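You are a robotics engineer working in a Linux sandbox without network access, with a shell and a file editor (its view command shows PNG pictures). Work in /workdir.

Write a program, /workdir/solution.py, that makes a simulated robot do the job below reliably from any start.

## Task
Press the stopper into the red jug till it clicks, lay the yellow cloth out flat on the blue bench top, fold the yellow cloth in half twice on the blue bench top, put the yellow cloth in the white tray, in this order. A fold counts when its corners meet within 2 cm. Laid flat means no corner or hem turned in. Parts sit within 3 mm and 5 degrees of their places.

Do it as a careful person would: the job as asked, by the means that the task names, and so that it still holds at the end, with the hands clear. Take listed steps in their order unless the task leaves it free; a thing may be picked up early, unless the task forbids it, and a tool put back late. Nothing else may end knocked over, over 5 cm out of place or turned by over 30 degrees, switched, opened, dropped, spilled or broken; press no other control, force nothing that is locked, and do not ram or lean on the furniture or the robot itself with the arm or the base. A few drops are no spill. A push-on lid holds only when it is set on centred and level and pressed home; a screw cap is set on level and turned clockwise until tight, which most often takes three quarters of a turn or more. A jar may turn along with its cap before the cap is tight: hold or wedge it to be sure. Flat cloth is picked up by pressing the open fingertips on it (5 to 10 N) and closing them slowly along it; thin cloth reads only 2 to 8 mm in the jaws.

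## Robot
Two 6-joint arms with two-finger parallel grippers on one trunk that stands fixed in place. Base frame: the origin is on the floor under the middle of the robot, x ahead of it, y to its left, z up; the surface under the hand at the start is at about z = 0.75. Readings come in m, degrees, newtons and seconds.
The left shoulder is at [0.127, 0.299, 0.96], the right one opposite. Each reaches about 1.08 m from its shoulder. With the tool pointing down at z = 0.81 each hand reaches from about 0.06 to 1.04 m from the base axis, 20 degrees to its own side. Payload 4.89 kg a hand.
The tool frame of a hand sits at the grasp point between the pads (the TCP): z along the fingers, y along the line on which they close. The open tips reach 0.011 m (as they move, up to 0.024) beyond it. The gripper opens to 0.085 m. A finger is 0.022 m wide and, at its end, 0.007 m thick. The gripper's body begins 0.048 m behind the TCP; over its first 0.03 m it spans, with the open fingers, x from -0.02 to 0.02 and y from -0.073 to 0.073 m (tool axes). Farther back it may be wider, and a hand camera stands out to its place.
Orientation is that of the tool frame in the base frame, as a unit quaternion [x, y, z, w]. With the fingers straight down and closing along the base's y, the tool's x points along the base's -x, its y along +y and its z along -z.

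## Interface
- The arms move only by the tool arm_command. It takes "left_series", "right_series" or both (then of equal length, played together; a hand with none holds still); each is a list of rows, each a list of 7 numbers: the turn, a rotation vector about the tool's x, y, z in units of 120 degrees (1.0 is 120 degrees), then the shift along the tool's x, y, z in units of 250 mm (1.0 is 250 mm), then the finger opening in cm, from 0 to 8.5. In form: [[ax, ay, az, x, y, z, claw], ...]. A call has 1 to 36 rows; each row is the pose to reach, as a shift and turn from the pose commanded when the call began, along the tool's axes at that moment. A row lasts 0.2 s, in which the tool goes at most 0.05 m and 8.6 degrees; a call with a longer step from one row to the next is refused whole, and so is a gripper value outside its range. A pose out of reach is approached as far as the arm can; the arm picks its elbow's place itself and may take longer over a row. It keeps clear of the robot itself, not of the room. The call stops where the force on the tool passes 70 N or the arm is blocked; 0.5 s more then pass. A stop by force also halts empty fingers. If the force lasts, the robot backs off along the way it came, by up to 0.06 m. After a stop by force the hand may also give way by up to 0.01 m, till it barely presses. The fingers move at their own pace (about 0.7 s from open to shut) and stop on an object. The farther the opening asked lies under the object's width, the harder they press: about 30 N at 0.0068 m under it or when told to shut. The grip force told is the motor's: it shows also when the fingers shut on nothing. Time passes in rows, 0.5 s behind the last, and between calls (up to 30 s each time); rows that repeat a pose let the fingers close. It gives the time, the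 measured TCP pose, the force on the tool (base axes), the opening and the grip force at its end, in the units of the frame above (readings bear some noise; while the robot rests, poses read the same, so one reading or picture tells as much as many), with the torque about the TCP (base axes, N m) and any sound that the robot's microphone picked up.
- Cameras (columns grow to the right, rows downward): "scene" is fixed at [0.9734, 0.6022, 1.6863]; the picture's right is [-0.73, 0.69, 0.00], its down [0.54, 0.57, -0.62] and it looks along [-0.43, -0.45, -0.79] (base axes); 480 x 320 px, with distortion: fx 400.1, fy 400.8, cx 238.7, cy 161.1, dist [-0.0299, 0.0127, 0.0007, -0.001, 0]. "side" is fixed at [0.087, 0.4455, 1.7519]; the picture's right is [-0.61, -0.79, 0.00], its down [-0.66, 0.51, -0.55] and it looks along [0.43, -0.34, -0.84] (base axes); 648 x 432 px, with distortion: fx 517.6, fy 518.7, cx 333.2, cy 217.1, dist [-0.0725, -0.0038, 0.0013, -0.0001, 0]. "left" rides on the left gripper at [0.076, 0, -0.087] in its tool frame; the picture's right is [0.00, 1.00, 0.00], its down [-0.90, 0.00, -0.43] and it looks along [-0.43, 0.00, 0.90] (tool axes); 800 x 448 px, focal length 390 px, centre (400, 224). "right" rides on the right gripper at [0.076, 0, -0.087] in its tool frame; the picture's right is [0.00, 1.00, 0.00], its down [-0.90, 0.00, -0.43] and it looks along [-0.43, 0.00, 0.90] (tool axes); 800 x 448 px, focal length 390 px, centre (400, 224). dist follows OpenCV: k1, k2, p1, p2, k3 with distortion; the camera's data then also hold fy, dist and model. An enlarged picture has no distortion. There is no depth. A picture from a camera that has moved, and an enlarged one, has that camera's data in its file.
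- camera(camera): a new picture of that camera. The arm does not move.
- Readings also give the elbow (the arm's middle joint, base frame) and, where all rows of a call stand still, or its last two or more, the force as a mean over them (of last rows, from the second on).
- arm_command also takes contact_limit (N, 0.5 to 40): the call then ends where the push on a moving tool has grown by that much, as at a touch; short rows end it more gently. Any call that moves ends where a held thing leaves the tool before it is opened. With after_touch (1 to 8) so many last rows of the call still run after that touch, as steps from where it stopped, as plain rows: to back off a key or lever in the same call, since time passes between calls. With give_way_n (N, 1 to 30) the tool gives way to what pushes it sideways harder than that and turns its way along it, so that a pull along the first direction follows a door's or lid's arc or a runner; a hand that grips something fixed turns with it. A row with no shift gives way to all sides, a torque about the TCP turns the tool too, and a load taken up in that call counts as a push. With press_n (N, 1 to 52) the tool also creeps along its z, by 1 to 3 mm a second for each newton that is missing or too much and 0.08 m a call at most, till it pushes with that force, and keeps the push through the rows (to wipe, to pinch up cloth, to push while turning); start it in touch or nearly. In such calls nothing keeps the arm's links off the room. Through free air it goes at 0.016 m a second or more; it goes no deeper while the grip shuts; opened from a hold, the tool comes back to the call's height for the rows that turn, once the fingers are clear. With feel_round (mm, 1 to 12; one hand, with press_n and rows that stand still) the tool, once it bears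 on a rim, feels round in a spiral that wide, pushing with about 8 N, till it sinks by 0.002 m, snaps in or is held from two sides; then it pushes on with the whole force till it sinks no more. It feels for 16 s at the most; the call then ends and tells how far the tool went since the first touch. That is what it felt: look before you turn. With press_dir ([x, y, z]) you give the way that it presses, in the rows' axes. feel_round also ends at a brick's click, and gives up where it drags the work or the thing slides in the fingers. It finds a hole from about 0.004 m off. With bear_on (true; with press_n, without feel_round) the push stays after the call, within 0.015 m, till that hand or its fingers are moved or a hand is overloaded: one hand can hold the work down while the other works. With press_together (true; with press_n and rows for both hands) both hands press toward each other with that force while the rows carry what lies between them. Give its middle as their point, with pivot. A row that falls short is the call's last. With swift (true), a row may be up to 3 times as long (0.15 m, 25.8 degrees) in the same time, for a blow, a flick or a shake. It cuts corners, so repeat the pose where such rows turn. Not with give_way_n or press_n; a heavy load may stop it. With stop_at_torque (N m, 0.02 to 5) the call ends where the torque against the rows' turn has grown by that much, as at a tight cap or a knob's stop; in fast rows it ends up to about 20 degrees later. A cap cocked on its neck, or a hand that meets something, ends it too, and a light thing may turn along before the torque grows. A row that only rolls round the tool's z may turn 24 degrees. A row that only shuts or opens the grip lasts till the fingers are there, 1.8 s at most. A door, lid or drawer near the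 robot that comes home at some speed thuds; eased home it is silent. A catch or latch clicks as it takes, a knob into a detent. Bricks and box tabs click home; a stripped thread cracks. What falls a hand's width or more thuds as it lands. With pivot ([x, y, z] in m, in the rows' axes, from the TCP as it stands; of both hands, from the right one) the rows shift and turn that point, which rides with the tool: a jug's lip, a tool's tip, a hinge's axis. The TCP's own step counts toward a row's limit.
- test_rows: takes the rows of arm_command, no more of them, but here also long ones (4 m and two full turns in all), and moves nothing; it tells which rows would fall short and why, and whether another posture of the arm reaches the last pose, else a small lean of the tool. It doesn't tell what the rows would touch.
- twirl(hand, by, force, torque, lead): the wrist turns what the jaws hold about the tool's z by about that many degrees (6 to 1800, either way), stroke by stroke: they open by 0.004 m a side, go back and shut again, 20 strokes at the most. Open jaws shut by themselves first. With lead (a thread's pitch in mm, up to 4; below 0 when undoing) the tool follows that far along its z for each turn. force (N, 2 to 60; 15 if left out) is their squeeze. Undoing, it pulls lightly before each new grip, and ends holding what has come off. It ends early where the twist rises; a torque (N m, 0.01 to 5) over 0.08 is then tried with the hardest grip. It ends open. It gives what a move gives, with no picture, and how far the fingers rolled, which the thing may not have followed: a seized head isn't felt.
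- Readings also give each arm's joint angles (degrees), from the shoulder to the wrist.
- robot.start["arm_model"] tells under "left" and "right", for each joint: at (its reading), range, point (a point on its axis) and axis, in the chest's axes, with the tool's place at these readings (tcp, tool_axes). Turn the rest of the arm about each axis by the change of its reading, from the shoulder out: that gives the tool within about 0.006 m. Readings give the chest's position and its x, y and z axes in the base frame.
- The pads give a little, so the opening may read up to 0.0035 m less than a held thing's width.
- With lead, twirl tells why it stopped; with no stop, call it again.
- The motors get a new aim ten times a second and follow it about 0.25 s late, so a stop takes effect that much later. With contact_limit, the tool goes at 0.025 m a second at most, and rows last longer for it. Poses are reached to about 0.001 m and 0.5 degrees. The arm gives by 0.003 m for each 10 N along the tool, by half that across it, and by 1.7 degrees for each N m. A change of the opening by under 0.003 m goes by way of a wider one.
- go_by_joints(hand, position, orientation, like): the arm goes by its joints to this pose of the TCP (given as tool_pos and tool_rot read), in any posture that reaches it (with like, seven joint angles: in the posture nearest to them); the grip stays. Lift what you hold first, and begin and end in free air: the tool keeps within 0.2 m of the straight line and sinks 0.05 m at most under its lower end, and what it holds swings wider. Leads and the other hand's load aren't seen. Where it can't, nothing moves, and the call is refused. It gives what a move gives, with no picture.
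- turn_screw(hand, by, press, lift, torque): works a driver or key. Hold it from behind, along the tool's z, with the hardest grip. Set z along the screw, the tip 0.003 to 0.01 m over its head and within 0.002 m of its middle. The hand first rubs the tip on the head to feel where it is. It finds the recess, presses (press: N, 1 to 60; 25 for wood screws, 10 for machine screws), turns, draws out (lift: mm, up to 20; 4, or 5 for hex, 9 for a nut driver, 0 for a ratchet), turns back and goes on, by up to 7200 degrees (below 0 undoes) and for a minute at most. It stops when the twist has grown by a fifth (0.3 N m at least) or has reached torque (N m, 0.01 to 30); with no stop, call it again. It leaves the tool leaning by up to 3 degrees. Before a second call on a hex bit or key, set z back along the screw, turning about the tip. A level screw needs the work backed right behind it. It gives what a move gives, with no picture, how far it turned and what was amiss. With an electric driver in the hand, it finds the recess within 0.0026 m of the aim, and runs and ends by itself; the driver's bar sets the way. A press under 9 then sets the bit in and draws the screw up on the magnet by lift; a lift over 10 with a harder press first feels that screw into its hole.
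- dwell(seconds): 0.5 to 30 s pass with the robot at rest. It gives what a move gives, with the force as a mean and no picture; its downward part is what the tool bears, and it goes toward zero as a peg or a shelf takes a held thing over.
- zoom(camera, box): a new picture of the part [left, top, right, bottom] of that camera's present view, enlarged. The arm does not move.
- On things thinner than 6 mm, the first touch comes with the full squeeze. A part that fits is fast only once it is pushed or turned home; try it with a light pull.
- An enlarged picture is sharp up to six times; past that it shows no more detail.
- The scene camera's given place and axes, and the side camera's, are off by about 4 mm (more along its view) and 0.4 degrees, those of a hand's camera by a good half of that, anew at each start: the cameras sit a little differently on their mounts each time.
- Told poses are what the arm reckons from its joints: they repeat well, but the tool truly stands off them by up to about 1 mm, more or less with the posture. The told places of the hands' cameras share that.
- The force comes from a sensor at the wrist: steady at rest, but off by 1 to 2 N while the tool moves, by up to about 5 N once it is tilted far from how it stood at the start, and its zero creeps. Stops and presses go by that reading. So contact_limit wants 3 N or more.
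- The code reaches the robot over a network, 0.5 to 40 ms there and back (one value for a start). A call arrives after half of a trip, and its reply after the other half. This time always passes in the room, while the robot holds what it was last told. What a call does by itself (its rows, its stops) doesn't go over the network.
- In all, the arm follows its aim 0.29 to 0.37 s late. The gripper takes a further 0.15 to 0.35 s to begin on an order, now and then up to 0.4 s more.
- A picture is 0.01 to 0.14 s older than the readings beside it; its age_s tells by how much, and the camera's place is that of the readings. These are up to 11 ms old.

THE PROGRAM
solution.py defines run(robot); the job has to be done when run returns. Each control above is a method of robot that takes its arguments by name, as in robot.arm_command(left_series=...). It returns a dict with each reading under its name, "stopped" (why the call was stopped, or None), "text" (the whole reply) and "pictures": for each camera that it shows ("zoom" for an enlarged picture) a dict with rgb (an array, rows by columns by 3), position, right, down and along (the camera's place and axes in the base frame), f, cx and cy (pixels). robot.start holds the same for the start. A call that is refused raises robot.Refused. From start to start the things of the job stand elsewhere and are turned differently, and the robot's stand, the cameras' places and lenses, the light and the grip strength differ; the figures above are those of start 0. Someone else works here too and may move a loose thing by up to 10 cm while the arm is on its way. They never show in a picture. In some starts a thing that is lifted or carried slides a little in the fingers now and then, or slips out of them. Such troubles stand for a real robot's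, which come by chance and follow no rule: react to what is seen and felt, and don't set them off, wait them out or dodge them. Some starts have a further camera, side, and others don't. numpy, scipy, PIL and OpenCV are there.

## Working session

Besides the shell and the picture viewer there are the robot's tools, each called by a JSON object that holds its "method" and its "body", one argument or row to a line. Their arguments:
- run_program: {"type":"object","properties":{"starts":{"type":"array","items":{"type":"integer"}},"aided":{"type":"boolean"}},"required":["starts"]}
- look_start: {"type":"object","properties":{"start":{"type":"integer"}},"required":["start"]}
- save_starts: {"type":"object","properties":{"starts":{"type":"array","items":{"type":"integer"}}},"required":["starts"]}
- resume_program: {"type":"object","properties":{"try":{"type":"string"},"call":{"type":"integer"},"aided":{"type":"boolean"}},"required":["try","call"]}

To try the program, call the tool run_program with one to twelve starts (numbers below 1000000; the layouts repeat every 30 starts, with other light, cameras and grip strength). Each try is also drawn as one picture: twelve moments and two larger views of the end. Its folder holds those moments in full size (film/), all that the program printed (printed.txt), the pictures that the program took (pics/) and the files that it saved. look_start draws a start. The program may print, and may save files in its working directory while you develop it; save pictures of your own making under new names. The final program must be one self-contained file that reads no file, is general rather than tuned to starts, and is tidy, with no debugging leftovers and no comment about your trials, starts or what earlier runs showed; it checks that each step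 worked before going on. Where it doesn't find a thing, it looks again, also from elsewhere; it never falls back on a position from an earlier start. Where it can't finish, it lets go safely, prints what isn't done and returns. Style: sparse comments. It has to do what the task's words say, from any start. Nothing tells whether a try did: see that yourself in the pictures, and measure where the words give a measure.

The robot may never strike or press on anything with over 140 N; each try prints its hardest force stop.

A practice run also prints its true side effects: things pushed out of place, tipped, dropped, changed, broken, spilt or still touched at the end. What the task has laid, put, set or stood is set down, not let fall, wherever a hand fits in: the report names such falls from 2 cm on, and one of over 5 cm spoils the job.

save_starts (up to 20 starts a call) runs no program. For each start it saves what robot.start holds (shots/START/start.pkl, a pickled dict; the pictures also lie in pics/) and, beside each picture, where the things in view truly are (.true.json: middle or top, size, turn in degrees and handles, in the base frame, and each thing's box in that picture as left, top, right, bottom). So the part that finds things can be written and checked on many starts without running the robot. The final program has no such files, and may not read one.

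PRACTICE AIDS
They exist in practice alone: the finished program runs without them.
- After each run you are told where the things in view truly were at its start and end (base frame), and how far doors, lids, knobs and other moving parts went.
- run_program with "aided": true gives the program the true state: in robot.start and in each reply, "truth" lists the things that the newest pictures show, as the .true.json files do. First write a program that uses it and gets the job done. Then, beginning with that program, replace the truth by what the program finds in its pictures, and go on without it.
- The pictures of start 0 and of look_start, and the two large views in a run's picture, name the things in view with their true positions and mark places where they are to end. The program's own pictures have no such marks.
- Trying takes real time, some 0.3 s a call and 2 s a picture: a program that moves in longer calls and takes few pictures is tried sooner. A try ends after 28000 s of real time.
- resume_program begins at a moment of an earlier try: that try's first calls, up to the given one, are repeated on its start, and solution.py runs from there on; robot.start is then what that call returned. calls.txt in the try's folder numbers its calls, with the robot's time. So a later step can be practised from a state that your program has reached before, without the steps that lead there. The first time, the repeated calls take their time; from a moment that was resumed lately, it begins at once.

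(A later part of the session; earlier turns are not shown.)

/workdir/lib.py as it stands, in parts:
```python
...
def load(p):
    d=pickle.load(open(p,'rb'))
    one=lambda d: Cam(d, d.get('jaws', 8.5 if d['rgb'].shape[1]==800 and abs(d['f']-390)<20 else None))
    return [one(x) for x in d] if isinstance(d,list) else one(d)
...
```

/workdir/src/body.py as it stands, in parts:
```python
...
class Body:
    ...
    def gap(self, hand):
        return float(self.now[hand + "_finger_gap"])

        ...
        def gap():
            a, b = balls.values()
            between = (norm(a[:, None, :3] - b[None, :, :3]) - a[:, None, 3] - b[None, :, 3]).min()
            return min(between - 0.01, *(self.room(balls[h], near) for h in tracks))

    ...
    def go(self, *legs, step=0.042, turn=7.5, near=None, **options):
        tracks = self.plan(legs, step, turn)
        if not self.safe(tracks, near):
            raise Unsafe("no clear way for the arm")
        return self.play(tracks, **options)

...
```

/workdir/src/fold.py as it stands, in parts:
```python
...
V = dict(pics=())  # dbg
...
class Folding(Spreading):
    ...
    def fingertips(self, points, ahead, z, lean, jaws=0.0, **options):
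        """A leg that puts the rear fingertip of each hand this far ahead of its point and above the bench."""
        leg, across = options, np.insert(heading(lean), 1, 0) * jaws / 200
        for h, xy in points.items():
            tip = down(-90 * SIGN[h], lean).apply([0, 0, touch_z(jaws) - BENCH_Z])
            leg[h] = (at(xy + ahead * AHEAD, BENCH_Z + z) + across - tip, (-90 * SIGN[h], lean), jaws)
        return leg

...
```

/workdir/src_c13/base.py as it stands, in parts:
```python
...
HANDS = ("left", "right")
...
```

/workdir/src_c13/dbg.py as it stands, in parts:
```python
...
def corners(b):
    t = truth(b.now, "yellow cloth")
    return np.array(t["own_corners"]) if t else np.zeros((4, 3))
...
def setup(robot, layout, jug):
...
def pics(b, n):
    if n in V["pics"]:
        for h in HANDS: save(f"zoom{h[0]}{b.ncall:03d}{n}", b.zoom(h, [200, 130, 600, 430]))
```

```bash
cd /workdir; cat src/cloth.py src/flat.py
```

```text
TOUCH_Z = BENCH_Z + 0.025
JAWS = 4.0
WIDE = 8.5
SIGN = {"left": 1, "right": -1}
AHEAD = np.array([1.0, 0.0])


def touch_z(jaws):
    """The height of the tool when fingertips this far apart rest on the bench."""
    return TOUCH_Z - 0.011 * (jaws / 8.5) ** 2


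class ClothHands(JugWork):
    """Ways to see, pinch, hang and slide the cloth."""

    def __init__(self, robot):
        super().__init__(robot)
        self.cloth = None

    def choose_site(self):
        self.edge = self.bench[0, 0]
        self.tray_side = self.tray[0][1] + self.tray[1].max()
        self.site = np.array([max(self.edge + 0.045, 0.5) + SIDE / 2, max(self.tray_side + 0.26, -0.02)])

    def view(self, middle, half=0.32, z=1.2):
        hand, other = HANDS if middle[1] > self.tray_side else HANDS[::-1]
        p = self.within_reach(hand, at(middle + [-0.29 * (z - BENCH_Z), 0.02 * SIGN[hand]], z), 0)
        self.travel({hand: (p, (0, 0, 0), 8.5), other: self.aside(other)})
        cams = [self.look(hand)]
        shape = Outline(cams, middle, half, self.bench)
        for pitch in (16, -16):
            if not shape.found or ((shape.points[shape.cut, 0] - p[0] - 0.05) * pitch > 0).any():
                leg = {hand: (self.within_reach(hand, p + [0.0016 * pitch, 0, 0.0017 * pitch], (0, pitch)), (0, pitch)), "rest": 1}
                if self.safe(self.plan([leg])):
                    self.go(leg)
                    cams.append(self.look(hand))
                    shape = Outline(cams, middle, half, self.bench)
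        self.log("view", shape.area / SIDE ** 2, shape.found and (shape.whole, shape.middle))
        save(f"view{self.ncall:03d}", cams)
        return shape

    def see_cloth(self):
        def anywhere(cam):
            shape = Outline(cam, self.bench.mean(0), (self.bench[1] - self.bench[0]) / 2, self.bench, 0.002)
            return shape.middle if shape.area > 0.006 else None

        for again in (True, True, False):
            if self.cloth is None:
                self.cloth, self.views = self.search(anywhere, "yellow cloth"), []
            shape = self.view(self.cloth)
            off = norm(shape.middle - self.cloth) if shape.found else 1
            self.cloth = shape.middle if shape.found else None
            if shape.found and (off < (0.09 if shape.whole else 0.03) or not again):
                return shape
        raise Failed("the yellow cloth was not found")

    def best_yaw(self, hand, axis, turn=0.0):
        """Of the yaws that close the fingers along this axis, the one that suits the wrist now and after the turn."""
        best = -35 * SIGN[hand]
        options = wrap(bearing(axis) - 90, 180) + np.array([-180, 0, 180])
        return min(options, key=lambda y: abs(y + turn - best) + 3 * max(abs(y - best) - 120, 0))

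    def closer(self, hand, grip):
        """The grip, set right by a look from just above it; None if the cloth is not there."""
        cam = self.look(hand)
        save(f"hover{self.ncall:03d}{hand}", cam)
        shape = Outline(cam.centre_on_fingers(), grip["edge"], 0.08, self.bench, 0.0005)
        if not shape.found or norm(shape.nearest(grip["edge"]) - grip["edge"]) > 0.02:
            self.log("not there", hand)
            return None
        if "hem" in grip:
            tips = [i for i in shape.tips() if norm(shape.points[i] - grip["edge"]) < 0.015]
            if tips:
                new = shape.grip(max(tips, key=shape.cornerness), grip["hem"], True)
                if norm(new["xy"] - grip["xy"]) < 0.015:
                    return dict(grip, xy=new["xy"])
        return grip

    def holding(self, hands):
        return [h for h in hands if self.gap(h) > 0.0009]

    def hover(self, grips):
        return {h: (at(g["xy"], TOUCH_Z + 0.07), g["yaw"], JAWS) for h, g in grips.items()}

    def lower(self, grips):
        return [{h: (at(g["xy"], TOUCH_Z + 0.03),) for h, g in grips.items()},
                {"step": 0.012, **{h: (at(g["xy"], touch_z(JAWS) + 0.007),) for h, g in grips.items()}}]

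    def pinch(self, grips):
        """Presses the open fingertips on the cloth and closes them along it; lets go again unless every hand has it."""
        self.travel(self.hover(grips))
        fine = {h: self.closer(h, g) for h, g in grips.items()}
        if None in fine.values():
            return False
        grips = fine if self.safe(self.plan(self.lower(fine))) else grips
        self.go(*self.lower(grips))
        self.go({"rows": 4, **{h: () for h in grips}}, {"rows": 2, "ease": True, **{h: (None, None, 0.0) for h in grips}}, press_n=9)
        for less in (6, 3):
            if any(self.now[h + "_gripper_force"] < 5 for h in grips):
                self.go({h: (None, None, 0.55 if self.gap(h) < 0.004 and less < 6 else 0.0) for h in grips},
                        {"rows": 2, **{h: (None, None, 0.0) for h in grips}}, press_n=less)
        self.log("pinched", [(self.gap(h), self.now[h + "_gripper_force"]) for h in grips])
        self.go({"step": 0.015, **{h: (self.pos(h) + 0.04 * UP,) for h in grips}})
        self.log("lifted", [(self.gap(h), self.now[h + "_gripper_force"]) for h in grips], self.now["stopped"])
        if len(self.holding(grips)) == len(grips):
            return True
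        self.go({"step": 0.015, **{h: (at(g["xy"], TOUCH_Z + 0.005),) for h, g in grips.items()}})
        self.release(grips)
        return False

    def release(self, hands, jaws=JAWS, near=None):
        self.go({h: (None, None, jaws) for h in hands}, near=near)
        self.go({"step": 0.02, **{h: (self.pos(h) - self.rot(h).apply([0, 0, 0.06]),) for h in hands}}, near=near)

    def carry(self, *legs, **options):
        """Goes on to the last leg's end also if the cloth slips from a hand on the way."""
        if self.go(*legs, **options)["stopped"]:
            self.log("stopped", self.now["stopped"])
            self.go(legs[-1], **options)

    def drape(self, grips, middle, along, way, drop, height=0.03):
        """Legs that hang the cloth between both hands, and a function for those that lay it down along the way."""
        line = grips["left"]["xy"] - grips["right"]["xy"]
        mid, turn = grips["right"]["xy"] + line / 2, wrap(bearing(along) - bearing(line))
        width = norm(line) - 0.01
        end = middle + way * (drop / 2 - 0.01)
        hang, top = end - way * (drop + 0.055), TOUCH_Z + drop + 0.028
        final = {h: g["yaw"] + turn + g.get("twist", 0) for h, g in grips.items()}
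        pitch = 30 * np.clip((hang[0] + abs(along[0]) * width / 2 + 0.4 * (top - 1.1) - 0.7) / 0.15, 0, 1)
        rise = []
        for t in (0.25, 0.5, 0.75, 1):
            c, half = mid + (hang - mid) * t * t, turned(unit(line), turn * t) * width / 2
            z = TOUCH_Z + 0.04 + (top - TOUCH_Z - 0.04) * min(1, 1.4 * t)
            rise.append({h: (at(c + s * half, z), (grips[h]["yaw"] + (final[h] - grips[h]["yaw"]) * t, pitch * min(1, 1.6 * t)))
                         for h, s in SIGN.items()})

        def lay(width, shift=0.0):
            def both(xy, z, pitch):
                return {h: (at(xy + along * (s * width / 2 + shift), z), (final[h], pitch)) for h, s in SIGN.items()}

            last = 150 * max(end[0] - 0.84, 0)
            return [both(hang, top, pitch), both(end - 0.015 * way, TOUCH_Z + max(height, 0.025), last),
                    dict(both(end, TOUCH_Z + height, last), step=0.012)]

        return rise, lay, width

    def can_drape(self, grips, rise, legs):
        shut = {h: (None, None, 0.0) for h in grips}
        leave = {h: (legs[-1][h][0] + [0.01, 0, 0.07], None, JAWS) for h in grips}
        return self.route(self.hover(grips), self.lower(grips) + [shut] + rise + legs + [leave])

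    def tension(self):
        return (self.force("right") - self.force("left")) @ unit(self.pos("left") - self.pos("right")) / 2

    def stretch(self, widest=0.43):
        """Draws the hands apart till the cloth is taut; how far apart they then are."""
        line = self.pos("left") - self.pos("right")
        extra = unit(line) * (widest - norm(line)) / 2
        legs = {h: (self.pos(h) + s * extra,) for h, s in SIGN.items()}
        if len(self.holding(HANDS)) == 2 and self.tension() < 2 and norm(line) < widest and self.safe(self.plan([legs])):
            self.go(legs, step=0.005, contact_limit=3)
        self.log("taut", norm(self.pos("left") - self.pos("right")))
        return norm(self.pos("left") - self.pos("right"))

    def rub(self, strokes, jaws, press=4):
        """Presses the fingertips on the cloth and slides them through these strokes, each a list of {hand: (xy, yaw)}."""
        def pose(step, lift):
            return {h: (at(xy, lift[h] + touch_z(jaws[h])), yaw, jaws[h]) for h, (xy, yaw) in step.items()}

        first, last = strokes[0][0], strokes[-1][-1]
        level = {z: dict.fromkeys(first, z) for z in (0, 0.004, 0.05)}
        sketch = [pose(step, level[0]) for stroke in strokes for step in stroke[::3] + stroke[-1:]]
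        legs = self.route(pose(first, level[0.05]), sketch + [pose(last, level[0.05])])
        if legs is None:
            return False
        self.go(*legs)
        self.go(pose(first, level[0.004]), step=0.012)
        self.go({"rows": 4, **{h: () for h in first}}, press_n=press)
        for stroke in strokes:
            for i in range(0, len(stroke), 30):
                lift = {h: self.pos(h)[2] - touch_z(jaws[h]) for h in first}
                self.play(self.plan([pose(step, lift) for step in stroke[i:i + 30]]), press_n=press)
            self.log("rubbed", self.now["stopped"])
        self.go({h: (self.pos(h) + 0.05 * UP,) for h in first}, step=0.02)
        return True

    def slide(self, stations, radius, jaws=6.0):
        """Slides the cloth under both hands. A station is the point between them and the bearing from right to left."""
        strokes = []
        for (c0, a0), (c1, a1) in zip(stations, stations[1:]):
            n = int(np.ceil(max(abs(a1 - a0) / 4, norm(c1 - c0) / 0.012, 1)))
            path = [(c0 + (c1 - c0) * t, a0 + (a1 - a0) * t) for t in np.linspace(0, 1, n + 1)]
            strokes.append([{h: (c + s * radius * heading(a), a - 90 - 90 * s) for h, s in SIGN.items()} for c, a in path])
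        return self.rub(strokes, dict.fromkeys(HANDS, jaws))


class Spreading(ClothHands):
    """Gets the cloth flat: hangs it from its corners till it is roughly open, then tidies it on the bench."""

    def __init__(self, robot):
        super().__init__(robot)
        self.chance = np.random.default_rng(0)
        self.hints, self.trailing = [], None

    def trail(self, shape):
        """Lifts the cloth by one tip and draws it out along the bench."""
        rated = {i: -0.3 for i in np.flatnonzero(shape.angle(0.03) < 178)[::15]}
        rated.update({i: shape.cornerness(i) for i in shape.tips()})
        order = sorted(rated, key=lambda i: rated[i] + self.chance.uniform(0, 0.2), reverse=True)
        for i, hand in ((i, h) for i in order for h in HANDS):
            inward, side = shape.inward(i), SIGN[hand]
            grip = dict(edge=shape.points[i], xy=shape.points[i] + 0.033 * inward, yaw=self.best_yaw(hand, inward))
            end = self.within_reach(hand, at(self.site + [-0.02, -0.13 * side], TOUCH_Z + 0.06), 0)
            start = self.within_reach(hand, at(end[:2] + [0, 0.45 if hand == "left" else -0.3], 1.19), 0)
            legs = [{hand: (self.within_reach(hand, at(grip["xy"], 1.1), grip["yaw"]),)}, {hand: (start, 0)},
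                    {hand: (at(end, TOUCH_Z + 0.006),), "step": 0.03}]
            other = HANDS[hand == "left"]
            way = self.route({other: self.aside(other), **self.hover({hand: grip})}, self.lower({hand: grip}) + legs)
            if way:
                break
        else:
            return False
        self.log("trail", hand, grip["xy"], rated[i])
        self.go(*way)
        if not self.pinch({hand: grip}):
            return False
        self.carry(*legs)
        self.release([hand])
        self.hints, self.trailing, self.cloth = [(end[:2], rated[i])], np.array([0.0, side]), self.site
        return True

    def pairs(self, shape, doubt):
        """Pairs of outline points, the likeliest neighbouring corners first."""
        tips = shape.tips()
        rated = {i: -0.1 for i in np.flatnonzero(shape.angle(0.03) < 178)[::12] if not shape.cut[i]}
        rated.update({i: shape.cornerness(i) for i in tips})
        if len(tips):
            for xy, sure in self.hints:
                i = min(tips, key=lambda i: norm(shape.points[i] - xy))
                if norm(shape.points[i] - xy) < 0.06:
                    rated[i] = 0.7 * max(rated[i], sure)
            if self.trailing is not None:
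                i = max(tips, key=lambda i: shape.points[i] @ self.trailing)
                rated[i] = max(rated[i], 0.7)
        pairs = []
        luck = {i: self.chance.uniform(0, doubt) for i in rated}
        for i, j in ((i, j) for i in rated for j in rated if i < j):
            d = norm(shape.points[i] - shape.points[j])
            fresh = 0 if self.trailing is None else ((shape.points[i] + shape.points[j]) / 2 - shape.middle) @ self.trailing
            if 0.15 < d < 0.48:
                fit = 4 * max(SIDE - 0.02 - d, 0) + min(30 * max(d - SIDE - 0.02, 0), 1.5)
                pairs.append((rated[i] + rated[j] + rated[i] * rated[j] - fit + luck[i] + luck[j]
                              + fresh * (8 if shape.area > 0.7 * SIDE ** 2 else 2), i, j))
        return [(i, j, rated[i], rated[j]) if shape.points[i, 1] > shape.points[j, 1] else (j, i, rated[j], rated[i])
                for _, i, j in sorted(pairs, reverse=True)]

    def spread(self, shape, doubt):
        """Hangs the cloth from two corners and lays it down so that the held hem is not turned over."""
        for i, j, *sure in self.pairs(shape, doubt)[:30]:
            line = unit(shape.points[i] - shape.points[j])
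            grips = {"left": shape.grip(i, -line), "right": shape.grip(j, line)}
            turn = wrap(90 - bearing(grips["left"]["xy"] - grips["right"]["xy"]))
            lies = 0
            for h, g in grips.items():
                g["twist"] = wrap(-turn - bearing(g["axis"]), 180) * (1 if "hem" in g else 0.5)
                g["yaw"] = self.best_yaw(h, g["axis"], turn + g["twist"])
                lies += turned(g["axis"], turn)[0] * (2 if "hem" in g else 1)
            way = -AHEAD if lies > 0 else AHEAD
            rise, lay, width = self.drape(grips, self.site + 0.025 * way, heading(90), way, SIDE - CELL)
            if self.can_drape(grips, rise, lay(width)):
                break
        else:
            return False
        self.log("spread", way, shape.points[i], shape.points[j], np.round(sure, 2), ["hem" in g for g in grips.values()])
        if not self.pinch(grips):
            return False
        self.carry(*rise[:-1], dict(rise[-1], rest=3))
        taut = self.stretch() - 0.008
        legs = lay(taut, max(0, self.tray_side + 0.08 + taut / 2 - self.site[1]))
        self.carry(*(legs if self.safe(self.plan(legs)) else lay(width)), step=0.03)
        self.hints = [(self.pos(h)[:2] + 0.03 * way, c) for h, c in zip(HANDS, sure)]
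        self.trailing, self.cloth = -way, self.site
        self.log("laid", [(self.gap(h), self.now[h + "_gripper_force"]) for h in grips])
        self.release(HANDS)
        return True

    def smooth(self, shape, way, length=0.065):
        """Presses on the two corners that lie this way and slides the cloth along, which draws out what is tucked under behind."""
        side = max(shape.sides(), key=lambda s: s.out @ way)
        along = turned(side.out, 90) * np.sign(side.out[0])
        middle = side.middle - 0.045 * side.out
        radius = min(shape.reach(middle, along), shape.reach(middle, -along)) - 0.03
        self.log("smooth", side.out, radius)
        return radius > 0.07 and self.slide([(middle, bearing(along)), (middle + length * side.out, bearing(along))], radius)

    def swivel(self, shape, turn):
        """Turns the cloth on the bench and brings it just clear of the front edge."""
        middle = shape.quad().mean(0)
        goal = np.array([max(self.edge + 0.035 - turned(shape.points - middle, turn)[:, 0].min(), 0.6), self.site[1]])
        self.log("swivel", turn)
        for line in 90 - turn / 2 + np.array([0, 15, -15]):
            radius = min(shape.reach(middle, heading(line)), shape.reach(middle, -heading(line)), 0.18) - 0.035
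            if radius > 0.07 and self.slide([(middle, line), (goal, line + turn)], radius):
                self.cloth = goal
                return True
        return False

    def comb(self, shape, side, over=0.1):
        """Slides this side out over the bench's front edge and back, so that what is tucked in there falls open."""
        along = turned(side.out, -90)
        middle, line = side.middle - (over + 0.05) * side.out, bearing(along)
        middle = middle + along * (shape.reach(middle, along) - shape.reach(middle, -along)) / 2
        radius = min(shape.reach(middle, along) - 0.035, 0.13)
        hidden = SIDE - min(s.length for s in shape.sides() if abs(s.out @ side.out) < 0.5)
        ready = np.array([self.edge + over + 0.09, self.site[1]])
        back = ready + np.clip(hidden, 0.02, 0.08) * AHEAD
        self.log("comb", side.out, radius)
        if radius > 0.07 and self.slide([(middle, line), (ready, 90), (ready - 0.14 * AHEAD, 90), (back, 90)], radius):
            self.cloth = back
            return True
        return False

    def widen(self, shape, k):
        """Presses near both ends of the short side k and draws the hands apart, which pulls out a ridge."""
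        side, opposite = shape.sides()[k], shape.sides()[k - 2]
        middle = side.middle - side.out * (0.15 if opposite.length < side.length + 0.008 else 0.07)
        for line in sorted(bearing(side.out) + np.array([90, -90]), key=lambda a: abs(wrap(a - 90))):
            line = 90 + wrap(line - 90)
            ends = {h: middle + s * heading(line) * (shape.reach(middle, s * heading(line)) - 0.025) for h, s in SIGN.items()}
            stroke = [{h: (ends[h] + s * d * heading(line), line - 90 - 90 * s) for h, s in SIGN.items()}
                      for d in np.linspace(0, (SIDE - side.length) / 2, 5)]
            if self.rub([stroke], dict.fromkeys(HANDS, WIDE), 3):
                self.log("widen", line, side.length)
                return True
        return False

    def iron(self, shape, corner):
        """Presses the fingertips by a cupped corner and opens them along its diagonal."""
        inward, tip = unit(shape.middle - corner), shape.nearest(corner)
        xy = tip + inward * max(norm(tip - corner) + 0.015, 0.035)
        for hand in HANDS[::1 if corner[1] > shape.middle[1] else -1]:
            other, touch = HANDS[hand == "left"], {hand: (at(xy, touch_z(1.0) + 0.004),), "step": 0.012}
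            way = self.route({hand: (at(xy, TOUCH_Z + 0.05), self.best_yaw(hand, inward), 1.0), other: self.aside(other)},
                             [touch, {hand: (None, None, 5.5)}])
            if way:
                self.log("iron", corner)
                self.go(*way, touch)
                self.go({"rows": 4, hand: ()}, {"rows": 4, "ease": True, hand: (None, None, 5.5)}, press_n=4)
                self.move(hand, self.pos(hand) + 0.05 * UP, step=0.02)
                return True
        return False

    def tidy(self, shape):
        """Works on one flaw after another; the cloth's outline once it is flat, else None."""
        wound, target, tried = 0.0, None, []

        def times(work, way):
            return sum(w == work and abs(wrap(bearing(way) - wound - d)) < 40 for w, d in tried)

        def note(work, way):
            tried.append((work, bearing(way) - wound))

        if self.trailing is not None and self.trailing[0] and self.smooth(shape, self.trailing):
            shape = self.see_cloth()
        self.hints, self.trailing = [], None
        for _ in range(20):
            sides = shape.sides()
            if shape.area < 0.6 * SIDE ** 2 or any(abs(s.out @ sides[k - 1].out) > 0.48 for k, s in enumerate(sides)):
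                return None
            flaws = [max(s.ragged + 0.005, shape.tucked(s) + 0.003, s.missing, sides[k - 3].missing, SIDE - 0.05 - sides[k - 1].length)
                     for k, s in enumerate(sides)]
            rough = [k for k in range(4) if flaws[k] > 0.016 and times("comb", sides[k].out) < 2]
            cupped = [s.start for k, s in enumerate(sides) if times("iron", s.start - shape.middle) < 1
                      and shape.sharpness(s.start) < 0.45 and s.missing < 0.03
                      and (s.missing < 0.016 or times("comb", s.out) + times("comb", sides[k - 1].out))]
            short = [k for k, s in enumerate(sides) if s.length < SIDE - 0.014 and not times("widen", s.out)]
            self.log("flat?", *(f"{bearing(s.out):.0f}:{s.length * 1000:.0f} r{s.ragged * 1000:.0f} t{shape.tucked(s) * 1000:.0f} |m{s.missing * 1000:.0f} q{shape.sharpness(s.start):.1f}|" for s in sides))
            if target is None and rough and all(norm(shape.nearest(c) - c) < 0.016 for c in cupped):
                k = max(rough, key=lambda k: flaws[k] * 0.3 ** times("comb", sides[k].out) * (1 - 0.1 * sides[k].out[0]))
                target = bearing(sides[k].out) - wound
            if target is not None:
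                side = max(sides, key=lambda s: s.out @ heading(target + wound))
                turn = wrap(180 - bearing(side.out))
                if abs(turn) <= 40:
                    note("comb", side.out)
                    wound, target = wound + turn * self.comb(shape, side), None
                elif self.swivel(shape, np.clip(turn, -90, 90)):
                    wound += np.clip(turn, -90, 90)
                else:
                    return None
            elif not inside(shape.points, self.bench, 0.008).all():
                self.swivel(shape, 0)
            elif cupped:
                if self.iron(shape, cupped[0]):
                    note("iron", cupped[0] - shape.middle)
                else:
                    wound += 90 * self.swivel(shape, 90)
            elif short:
                k = min(short, key=lambda k: sides[k].length)
                if self.widen(shape, k):
                    note("widen", sides[k].out)
                else:
                    wound += 90 * self.swivel(shape, 90)
            else:
                return shape if shape.whole and max(flaws) <= 0.016 and min(s.length for s in sides) > SIDE - 0.022 else None
            shape = self.see_cloth()
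        return None

    def lay_flat(self, tries=25):
        best, doubt = 0, 0.1
        for _ in range(tries):
            try:
                shape = self.see_cloth()
                if shape.area > 0.68 * SIDE ** 2:
                    shape = self.tidy(shape)
                    if shape:
                        return shape
                    shape, best = self.see_cloth(), 0
                doubt = 0.1 if shape.area > best + 0.05 * SIDE ** 2 else min(doubt + 0.2, 0.9)
                best = max(0.95 * best, shape.area)
                heaped = shape.area < 0.4 * SIDE ** 2 and (self.trailing is None or doubt > 0.6 and self.trailing[0])
                if heaped and self.trail(shape) or self.spread(shape, doubt):
                    continue
                self.log("no spread")
                if shape.area < 0.5 * SIDE ** 2 and doubt > 0.4:
                    self.trail(self.see_cloth())
            except self.setbacks:
                self.log("UNSAFE", __import__("traceback").format_exc()[-300:], self.why)
                self.let_go()
        raise Failed("the cloth could not be laid flat")

    def let_go(self):
        """Lowers what the hands hold onto the bench and draws them back."""
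        hands = [h for h in self.holding(HANDS) if self.claw[h] < 1]
        if hands:
            self.play(self.plan([{h: (at(self.pos(h), TOUCH_Z + 0.02), self.attitude(h)[0]) for h in hands}], 0.03), contact_limit=10)
        self.play(self.plan([{h: (None, None, max(self.claw[h], JAWS)) for h in HANDS},
                             {h: (at(self.pos(h), max(self.pos(h)[2], TOUCH_Z + 0.08)),) for h in HANDS}], 0.03))
```

```bash
cd /workdir; cp -r src src_c14; cat > src/e19.py <<'EOF'

exec(open("/workdir/exp.py").read())
@guarded
def run(robot):
    b = setup(robot, LAYOUT, JUG)
    b.claw = dict(left=8.5, right=8.5); b.edge = EDGE
    grips = {h: np.array(g) for h, g in GRIPS.items()}
    tips = lambda *p, **o: b.fingertips(grips, *p, **o)
    legs = [tips(-0.03, 0.04, 45, 7.0), tips(-0.03, -0.032, 45, 7.0), tips(-0.005, -0.032, 45, 7.0, step=0.015)]
    for group in WAY:
        b.go(*legs, *(tips(a, z, 45, j, **o) if a is not None else o for a, z, j, o in group)); legs = []
        b.log("REP", group[-1][:3], [(b.gap(h), b.now[h + "_gripper_force"]) for h in grips], corners(b).ravel())
        if SHOW: V["pics"] = ("x",); pics(b, "x")
    b.log("ENDED", grips)
EOF
cat > exp.py <<'EOF'
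LAYOUT, JUG, EDGE = 0, (0.45, 0.52), 0.378
GRIPS = dict(left=(0.378, 0.1593), right=(0.376, -0.1293))
SHOW = True
E = dict(ease=True)
N = lambda n: (None, None, None, dict(rows=n))
WAY = [[(-0.005, -0.012, 2.8, dict(E, rows=5)), (-0.005, 0, 1.19, dict(E, rows=3)), (-0.004, 0.008, 0, dict(E, rows=3)), N(2)],
       [(-0.004, 0.008, 0, dict(rows=5))],
       [(-0.004, 0.008, 2.0, dict(rows=1)), (-0.004, 0.008, 0, dict(rows=2))]]
EOF
grep -n 'park\|jug' runs/101_start90/printed.txt | head -5; grep -E ' c4[34] ' runs/101_start90/log.txt | cut -c1-200; sh mk.sh src/dbg.py src/e19.py
```

```text
      c43 t61.4 {} l:1 p[0.4451 0.5699 0.9401] a[-24.   0.  -0.] f[ 0.4 -0.3 -2.9] g0.0573 21.7 
      c44 t63.5 {'contact_limit': 4} l:7 p[0.4453 0.5702 0.9251] a[-24.   0.  -0.] f[ 0.3 -0.4 -2.4] g0.0573 21.6 ["stopped in row 7 (left hand): the force on the tool changed by as much as was asked;
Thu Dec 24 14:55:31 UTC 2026
```

{"method": "resume_program", "body": {
  "try": "101_start90",
  "call": 109,
  "aided": true
}}

```text
start 90: the program ran to its end; ended at 213 s after 9 calls; force stops 0; side effects: pc cloth is still touched; picture: runs/102_start90/film.png
truly, at the start (base frame, m): small red jug middle [0.506, 0.297, 0.842], turned -24.0 degrees; small black stopper middle [0.536, 0.52, 0.77], turned 71.0 degrees; yellow cloth middle [0.77, 0.302, 0.77], its own corners [[0.662, 0.349, 0.751], [0.74, 0.239, 0.751], [0.785, 0.164, 0.751], [0.836, 0.409, 0.753]], 33% lying open; blue bench top top [0.725, 0.03, 0.75], turned -90.0 degrees; tray top [0.595, -0.29, 0.754], turned -90.0 degrees; white tray middle [0.595, -0.29, 0.766], turned -90.0 degrees
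truly, at the end (base frame, m): small red jug middle [0.435, 0.574, 0.842], turned -24.0 degrees; small black stopper middle [0.446, 0.569, 0.931], turned 71.0 degrees; yellow cloth middle [0.513, 0.011, 0.751], its own corners [[0.353, 0.175, 0.778], [0.353, -0.14, 0.778], [0.677, -0.163, 0.751], [0.671, 0.163, 0.762]], 97% lying open; blue bench top top [0.725, 0.03, 0.75], turned -90.0 degrees; tray top [0.595, -0.29, 0.754], turned -90.0 degrees; white tray middle [0.595, -0.29, 0.766], turned -90.0 degrees
```

```bash
cd /workdir; cut -c1-260 runs/102_start90/log.txt; ls runs/102_start90; python3 - <<'EOF'
import pickle,glob,cv2,numpy as np
fs=sorted(glob.glob('/workdir/runs/102_start90/zoom*.pkl'), key=lambda f:f.split('/')[-1][5:8])
ims=[cv2.resize(pickle.load(open(f,'rb'))['rgb'],(480,360)) for f in fs]
rows=[np.hstack(ims[i:i+2]) for i in range(0,len(ims),2)]
cv2.imwrite('/workdir/v/a.jpg',np.vstack(rows)[...,::-1])
print(fs)
EOF
```

```text
      c1 t208.5 {} l:24 p[0.3563 0.1592 0.7757] a[-90.  45.  -0.] f[-0.2  1.4 -2.9] g0.0019 2.7 r:24 p[ 0.3546 -0.1291  0.7749] a[90. 45.  0.] f[-1.1 -0.1  0.4] g0.0019 2.5 
[208.5 214s c1] REP (None, None, None) [(0.0019, 2.7), (0.0019, 2.5)] [ 0.354  0.177  0.778  0.353 -0.14   0.777  0.677 -0.163  0.751  0.672  0.163  0.762]
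      c2 zoom {'camera': 'left', 'box': [200, 130, 600, 430]}
      c3 zoom {'camera': 'right', 'box': [200, 130, 600, 430]}
      c4 t210.3 {} l:5 p[0.3563 0.1592 0.7757] a[-90.  45.  -0.] f[-0.1  1.3 -2.8] g0.0019 3.5 r:5 p[ 0.3545 -0.1291  0.776 ] a[90. 45.  0.] f[-0.8 -0.2  0.1] g0.0019 2.3 
[210.3 219s c4] REP (-0.004, 0.008, 0) [(0.0019, 3.5), (0.0019, 2.3)] [ 0.354  0.177  0.778  0.353 -0.14   0.778  0.677 -0.163  0.751  0.672  0.163  0.762]
      c5 zoom {'camera': 'left', 'box': [200, 130, 600, 430]}
      c6 zoom {'camera': 'right', 'box': [200, 130, 600, 430]}
      c7 t212.5 {} l:3 p[0.3562 0.1588 0.7756] a[-90.  45.   0.] f[ 0.2  0.9 -2.4] g0.0015 21.5 r:3 p[ 0.3542 -0.1296  0.776 ] a[90. 45. -0.] f[-0.7 -0.1  0.3] g0.0015 21.6 
[212.5 224s c7] REP (-0.004, 0.008, 0) [(0.0015, 21.5), (0.0015, 21.6)] [ 0.353  0.175  0.778  0.353 -0.14   0.778  0.677 -0.163  0.751  0.671  0.163  0.762]
      c8 zoom {'camera': 'left', 'box': [200, 130, 600, 430]}
      c9 zoom {'camera': 'right', 'box': [200, 130, 600, 430]}
[212.5 225s c9] ENDED {'left': array([0.378 , 0.1593]), 'right': array([ 0.376 , -0.1293])}
calls.txt
film
film.png
log.txt
pics
printed.txt
solution.py
truth.jsonl
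zooml001x.pkl
zooml004x.pkl
zooml007x.pkl
zoomr002x.pkl
zoomr005x.pkl
zoomr008x.pkl
['/workdir/runs/102_start90/zooml001x.pkl', '/workdir/runs/102_start90/zoomr002x.pkl', '/workdir/runs/102_start90/zooml004x.pkl', '/workdir/runs/102_start90/zoomr005x.pkl', '/workdir/runs/102_start90/zooml007x.pkl', '/workdir/runs/102_start90/zoomr008x.pkl']
```

```bash
cd /workdir; cat > src/e20.py <<'EOF'

exec(open("/workdir/exp.py").read())
@guarded
def run(robot):
    b = setup(robot, LAYOUT, JUG)
    b.claw = dict(left=0.0, right=0.0); b.edge = EDGE
    V["pics"] = ("x",)
    def show(n):
        b.log("REP", n, [(b.gap(h), b.now[h + "_gripper_force"]) for h in HANDS], corners(b).ravel())
        if SHOW: pics(b, "x")
    show("start")
    for legs in WAY:
        b.go(*legs); show(legs)
EOF
cat > exp.py <<'EOF'
LAYOUT, JUG, EDGE = 0, (0.435, 0.574), 0.378
SHOW = True
C = lambda c, n=1, **o: dict(rows=n, left=(None, None, c), right=(None, None, c), **o)
WAY = [[C(0.0, 4)], [C(2.0), C(0.0, 2)], [C(2.0), C(0.0, 2)]]
EOF
sh mk.sh src/dbg.py src/e20.py
```

```text
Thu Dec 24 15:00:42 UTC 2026
```

{"method": "resume_program", "body": {
  "try": "101_start90",
  "call": 110,
  "aided": true
}}

```text
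start 90: the program ran to its end; ended at 215 s after 11 calls; force stops 0; side effects: pc cloth is still touched; picture: runs/103_start90/film.png
truly, at the start (base frame, m): small red jug middle [0.506, 0.297, 0.842], turned -24.0 degrees; small black stopper middle [0.536, 0.52, 0.77], turned 71.0 degrees; yellow cloth middle [0.77, 0.302, 0.77], its own corners [[0.662, 0.349, 0.751], [0.74, 0.239, 0.751], [0.785, 0.164, 0.751], [0.836, 0.409, 0.753]], 33% lying open; blue bench top top [0.725, 0.03, 0.75], turned -90.0 degrees; tray top [0.595, -0.29, 0.754], turned -90.0 degrees; white tray middle [0.595, -0.29, 0.766], turned -90.0 degrees
truly, at the end (base frame, m): small red jug middle [0.435, 0.574, 0.842], turned -24.0 degrees; small black stopper middle [0.446, 0.569, 0.931], turned 71.0 degrees; yellow cloth middle [0.502, 0.012, 0.751], its own corners [[0.349, 0.17, 0.781], [0.345, -0.133, 0.785], [0.664, -0.161, 0.751], [0.658, 0.165, 0.762]], 96% lying open; blue bench top top [0.725, 0.03, 0.75], turned -90.0 degrees; tray top [0.595, -0.29, 0.754], turned -90.0 degrees; white tray middle [0.595, -0.29, 0.766], turned -90.0 degrees
```

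```bash
cd /workdir; cut -c1-260 runs/103_start90/log.txt; python3 - <<'EOF'
import pickle,glob,cv2,numpy as np
fs=sorted(glob.glob('/workdir/runs/103_start90/zoom*.pkl'), key=lambda f:f.split('/')[-1][5:8])
ims=[cv2.resize(pickle.load(open(f,'rb'))['rgb'],(480,360)) for f in fs][:6]
rows=[np.hstack(ims[i:i+2]) for i in range(0,len(ims),2)]
cv2.imwrite('/workdir/v/a.jpg',np.vstack(rows)[...,::-1])
EOF
```

```text
[208.5 6s c0] REP start [(0.0127, 20.3), (0.0124, 20.5)] [ 0.352  0.18   0.771  0.35  -0.141  0.772  0.665 -0.161  0.751  0.658  0.165  0.762]
      c1 zoom {'camera': 'left', 'box': [200, 130, 600, 430]}
      c2 zoom {'camera': 'right', 'box': [200, 130, 600, 430]}
      c3 t210.2 {} l:4 p[0.3562 0.1591 0.7748] a[-90.  45.  -0.] f[-0.2  1.4 -2.9] g0.0127 20.7 r:4 p[ 0.3549 -0.1291  0.7754] a[90. 45.  0.] f[-1.  -0.2  0.1] g0.0124 20.8 
[210.2 11s c3] REP [{'rows': 4, 'left': (None, None, 0.0), 'right': (None, None, 0.0)}] [(0.0127, 20.7), (0.0124, 20.8)] [ 0.352  0.18   0.771  0.35  -0.141  0.772  0.665 -0.161  0.751  0.658  0.165  0.762]
      c4 zoom {'camera': 'left', 'box': [200, 130, 600, 430]}
      c5 zoom {'camera': 'right', 'box': [200, 130, 600, 430]}
      c6 t212.2 {} l:3 p[0.3562 0.1591 0.7748] a[-90.  45.  -0.] f[-0.4  1.1 -2.9] g0.0105 21.6 r:3 p[ 0.3549 -0.1291  0.7754] a[90. 45.  0.] f[-1.4  0.  -0.2] g0.0015 21.8 
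[212.2 15s c6] REP [{'rows': 1, 'left': (None, None, 2.0), 'right': (None, None, 2.0)}, {'rows': 2, 'left': (None, None, 0.0), 'right': (None, None, 0.0)}] [(0.0105, 21.6), (0.0015, 21.8)] [ 0.347  0.175  0.778  0.346 -0.134  0.784  0.665 -0.161  0.751  0.658 
      c7 zoom {'camera': 'left', 'box': [200, 130, 600, 430]}
      c8 zoom {'camera': 'right', 'box': [200, 130, 600, 430]}
      c9 t214.6 {} l:3 p[0.3563 0.1591 0.7749] a[-90.  45.  -0.] f[-0.5  1.2 -2.6] g0.0015 21.7 r:3 p[ 0.3549 -0.1291  0.7754] a[90. 45.  0.] f[-1.   0.2  0.4] g0.0015 21.7 
[214.6 20s c9] REP [{'rows': 1, 'left': (None, None, 2.0), 'right': (None, None, 2.0)}, {'rows': 2, 'left': (None, None, 0.0), 'right': (None, None, 0.0)}] [(0.0015, 21.7), (0.0015, 21.7)] [ 0.349  0.17   0.781  0.345 -0.133  0.785  0.664 -0.161  0.751  0.658 
      c10 zoom {'camera': 'left', 'box': [200, 130, 600, 430]}
      c11 zoom {'camera': 'right', 'box': [200, 130, 600, 430]}
```

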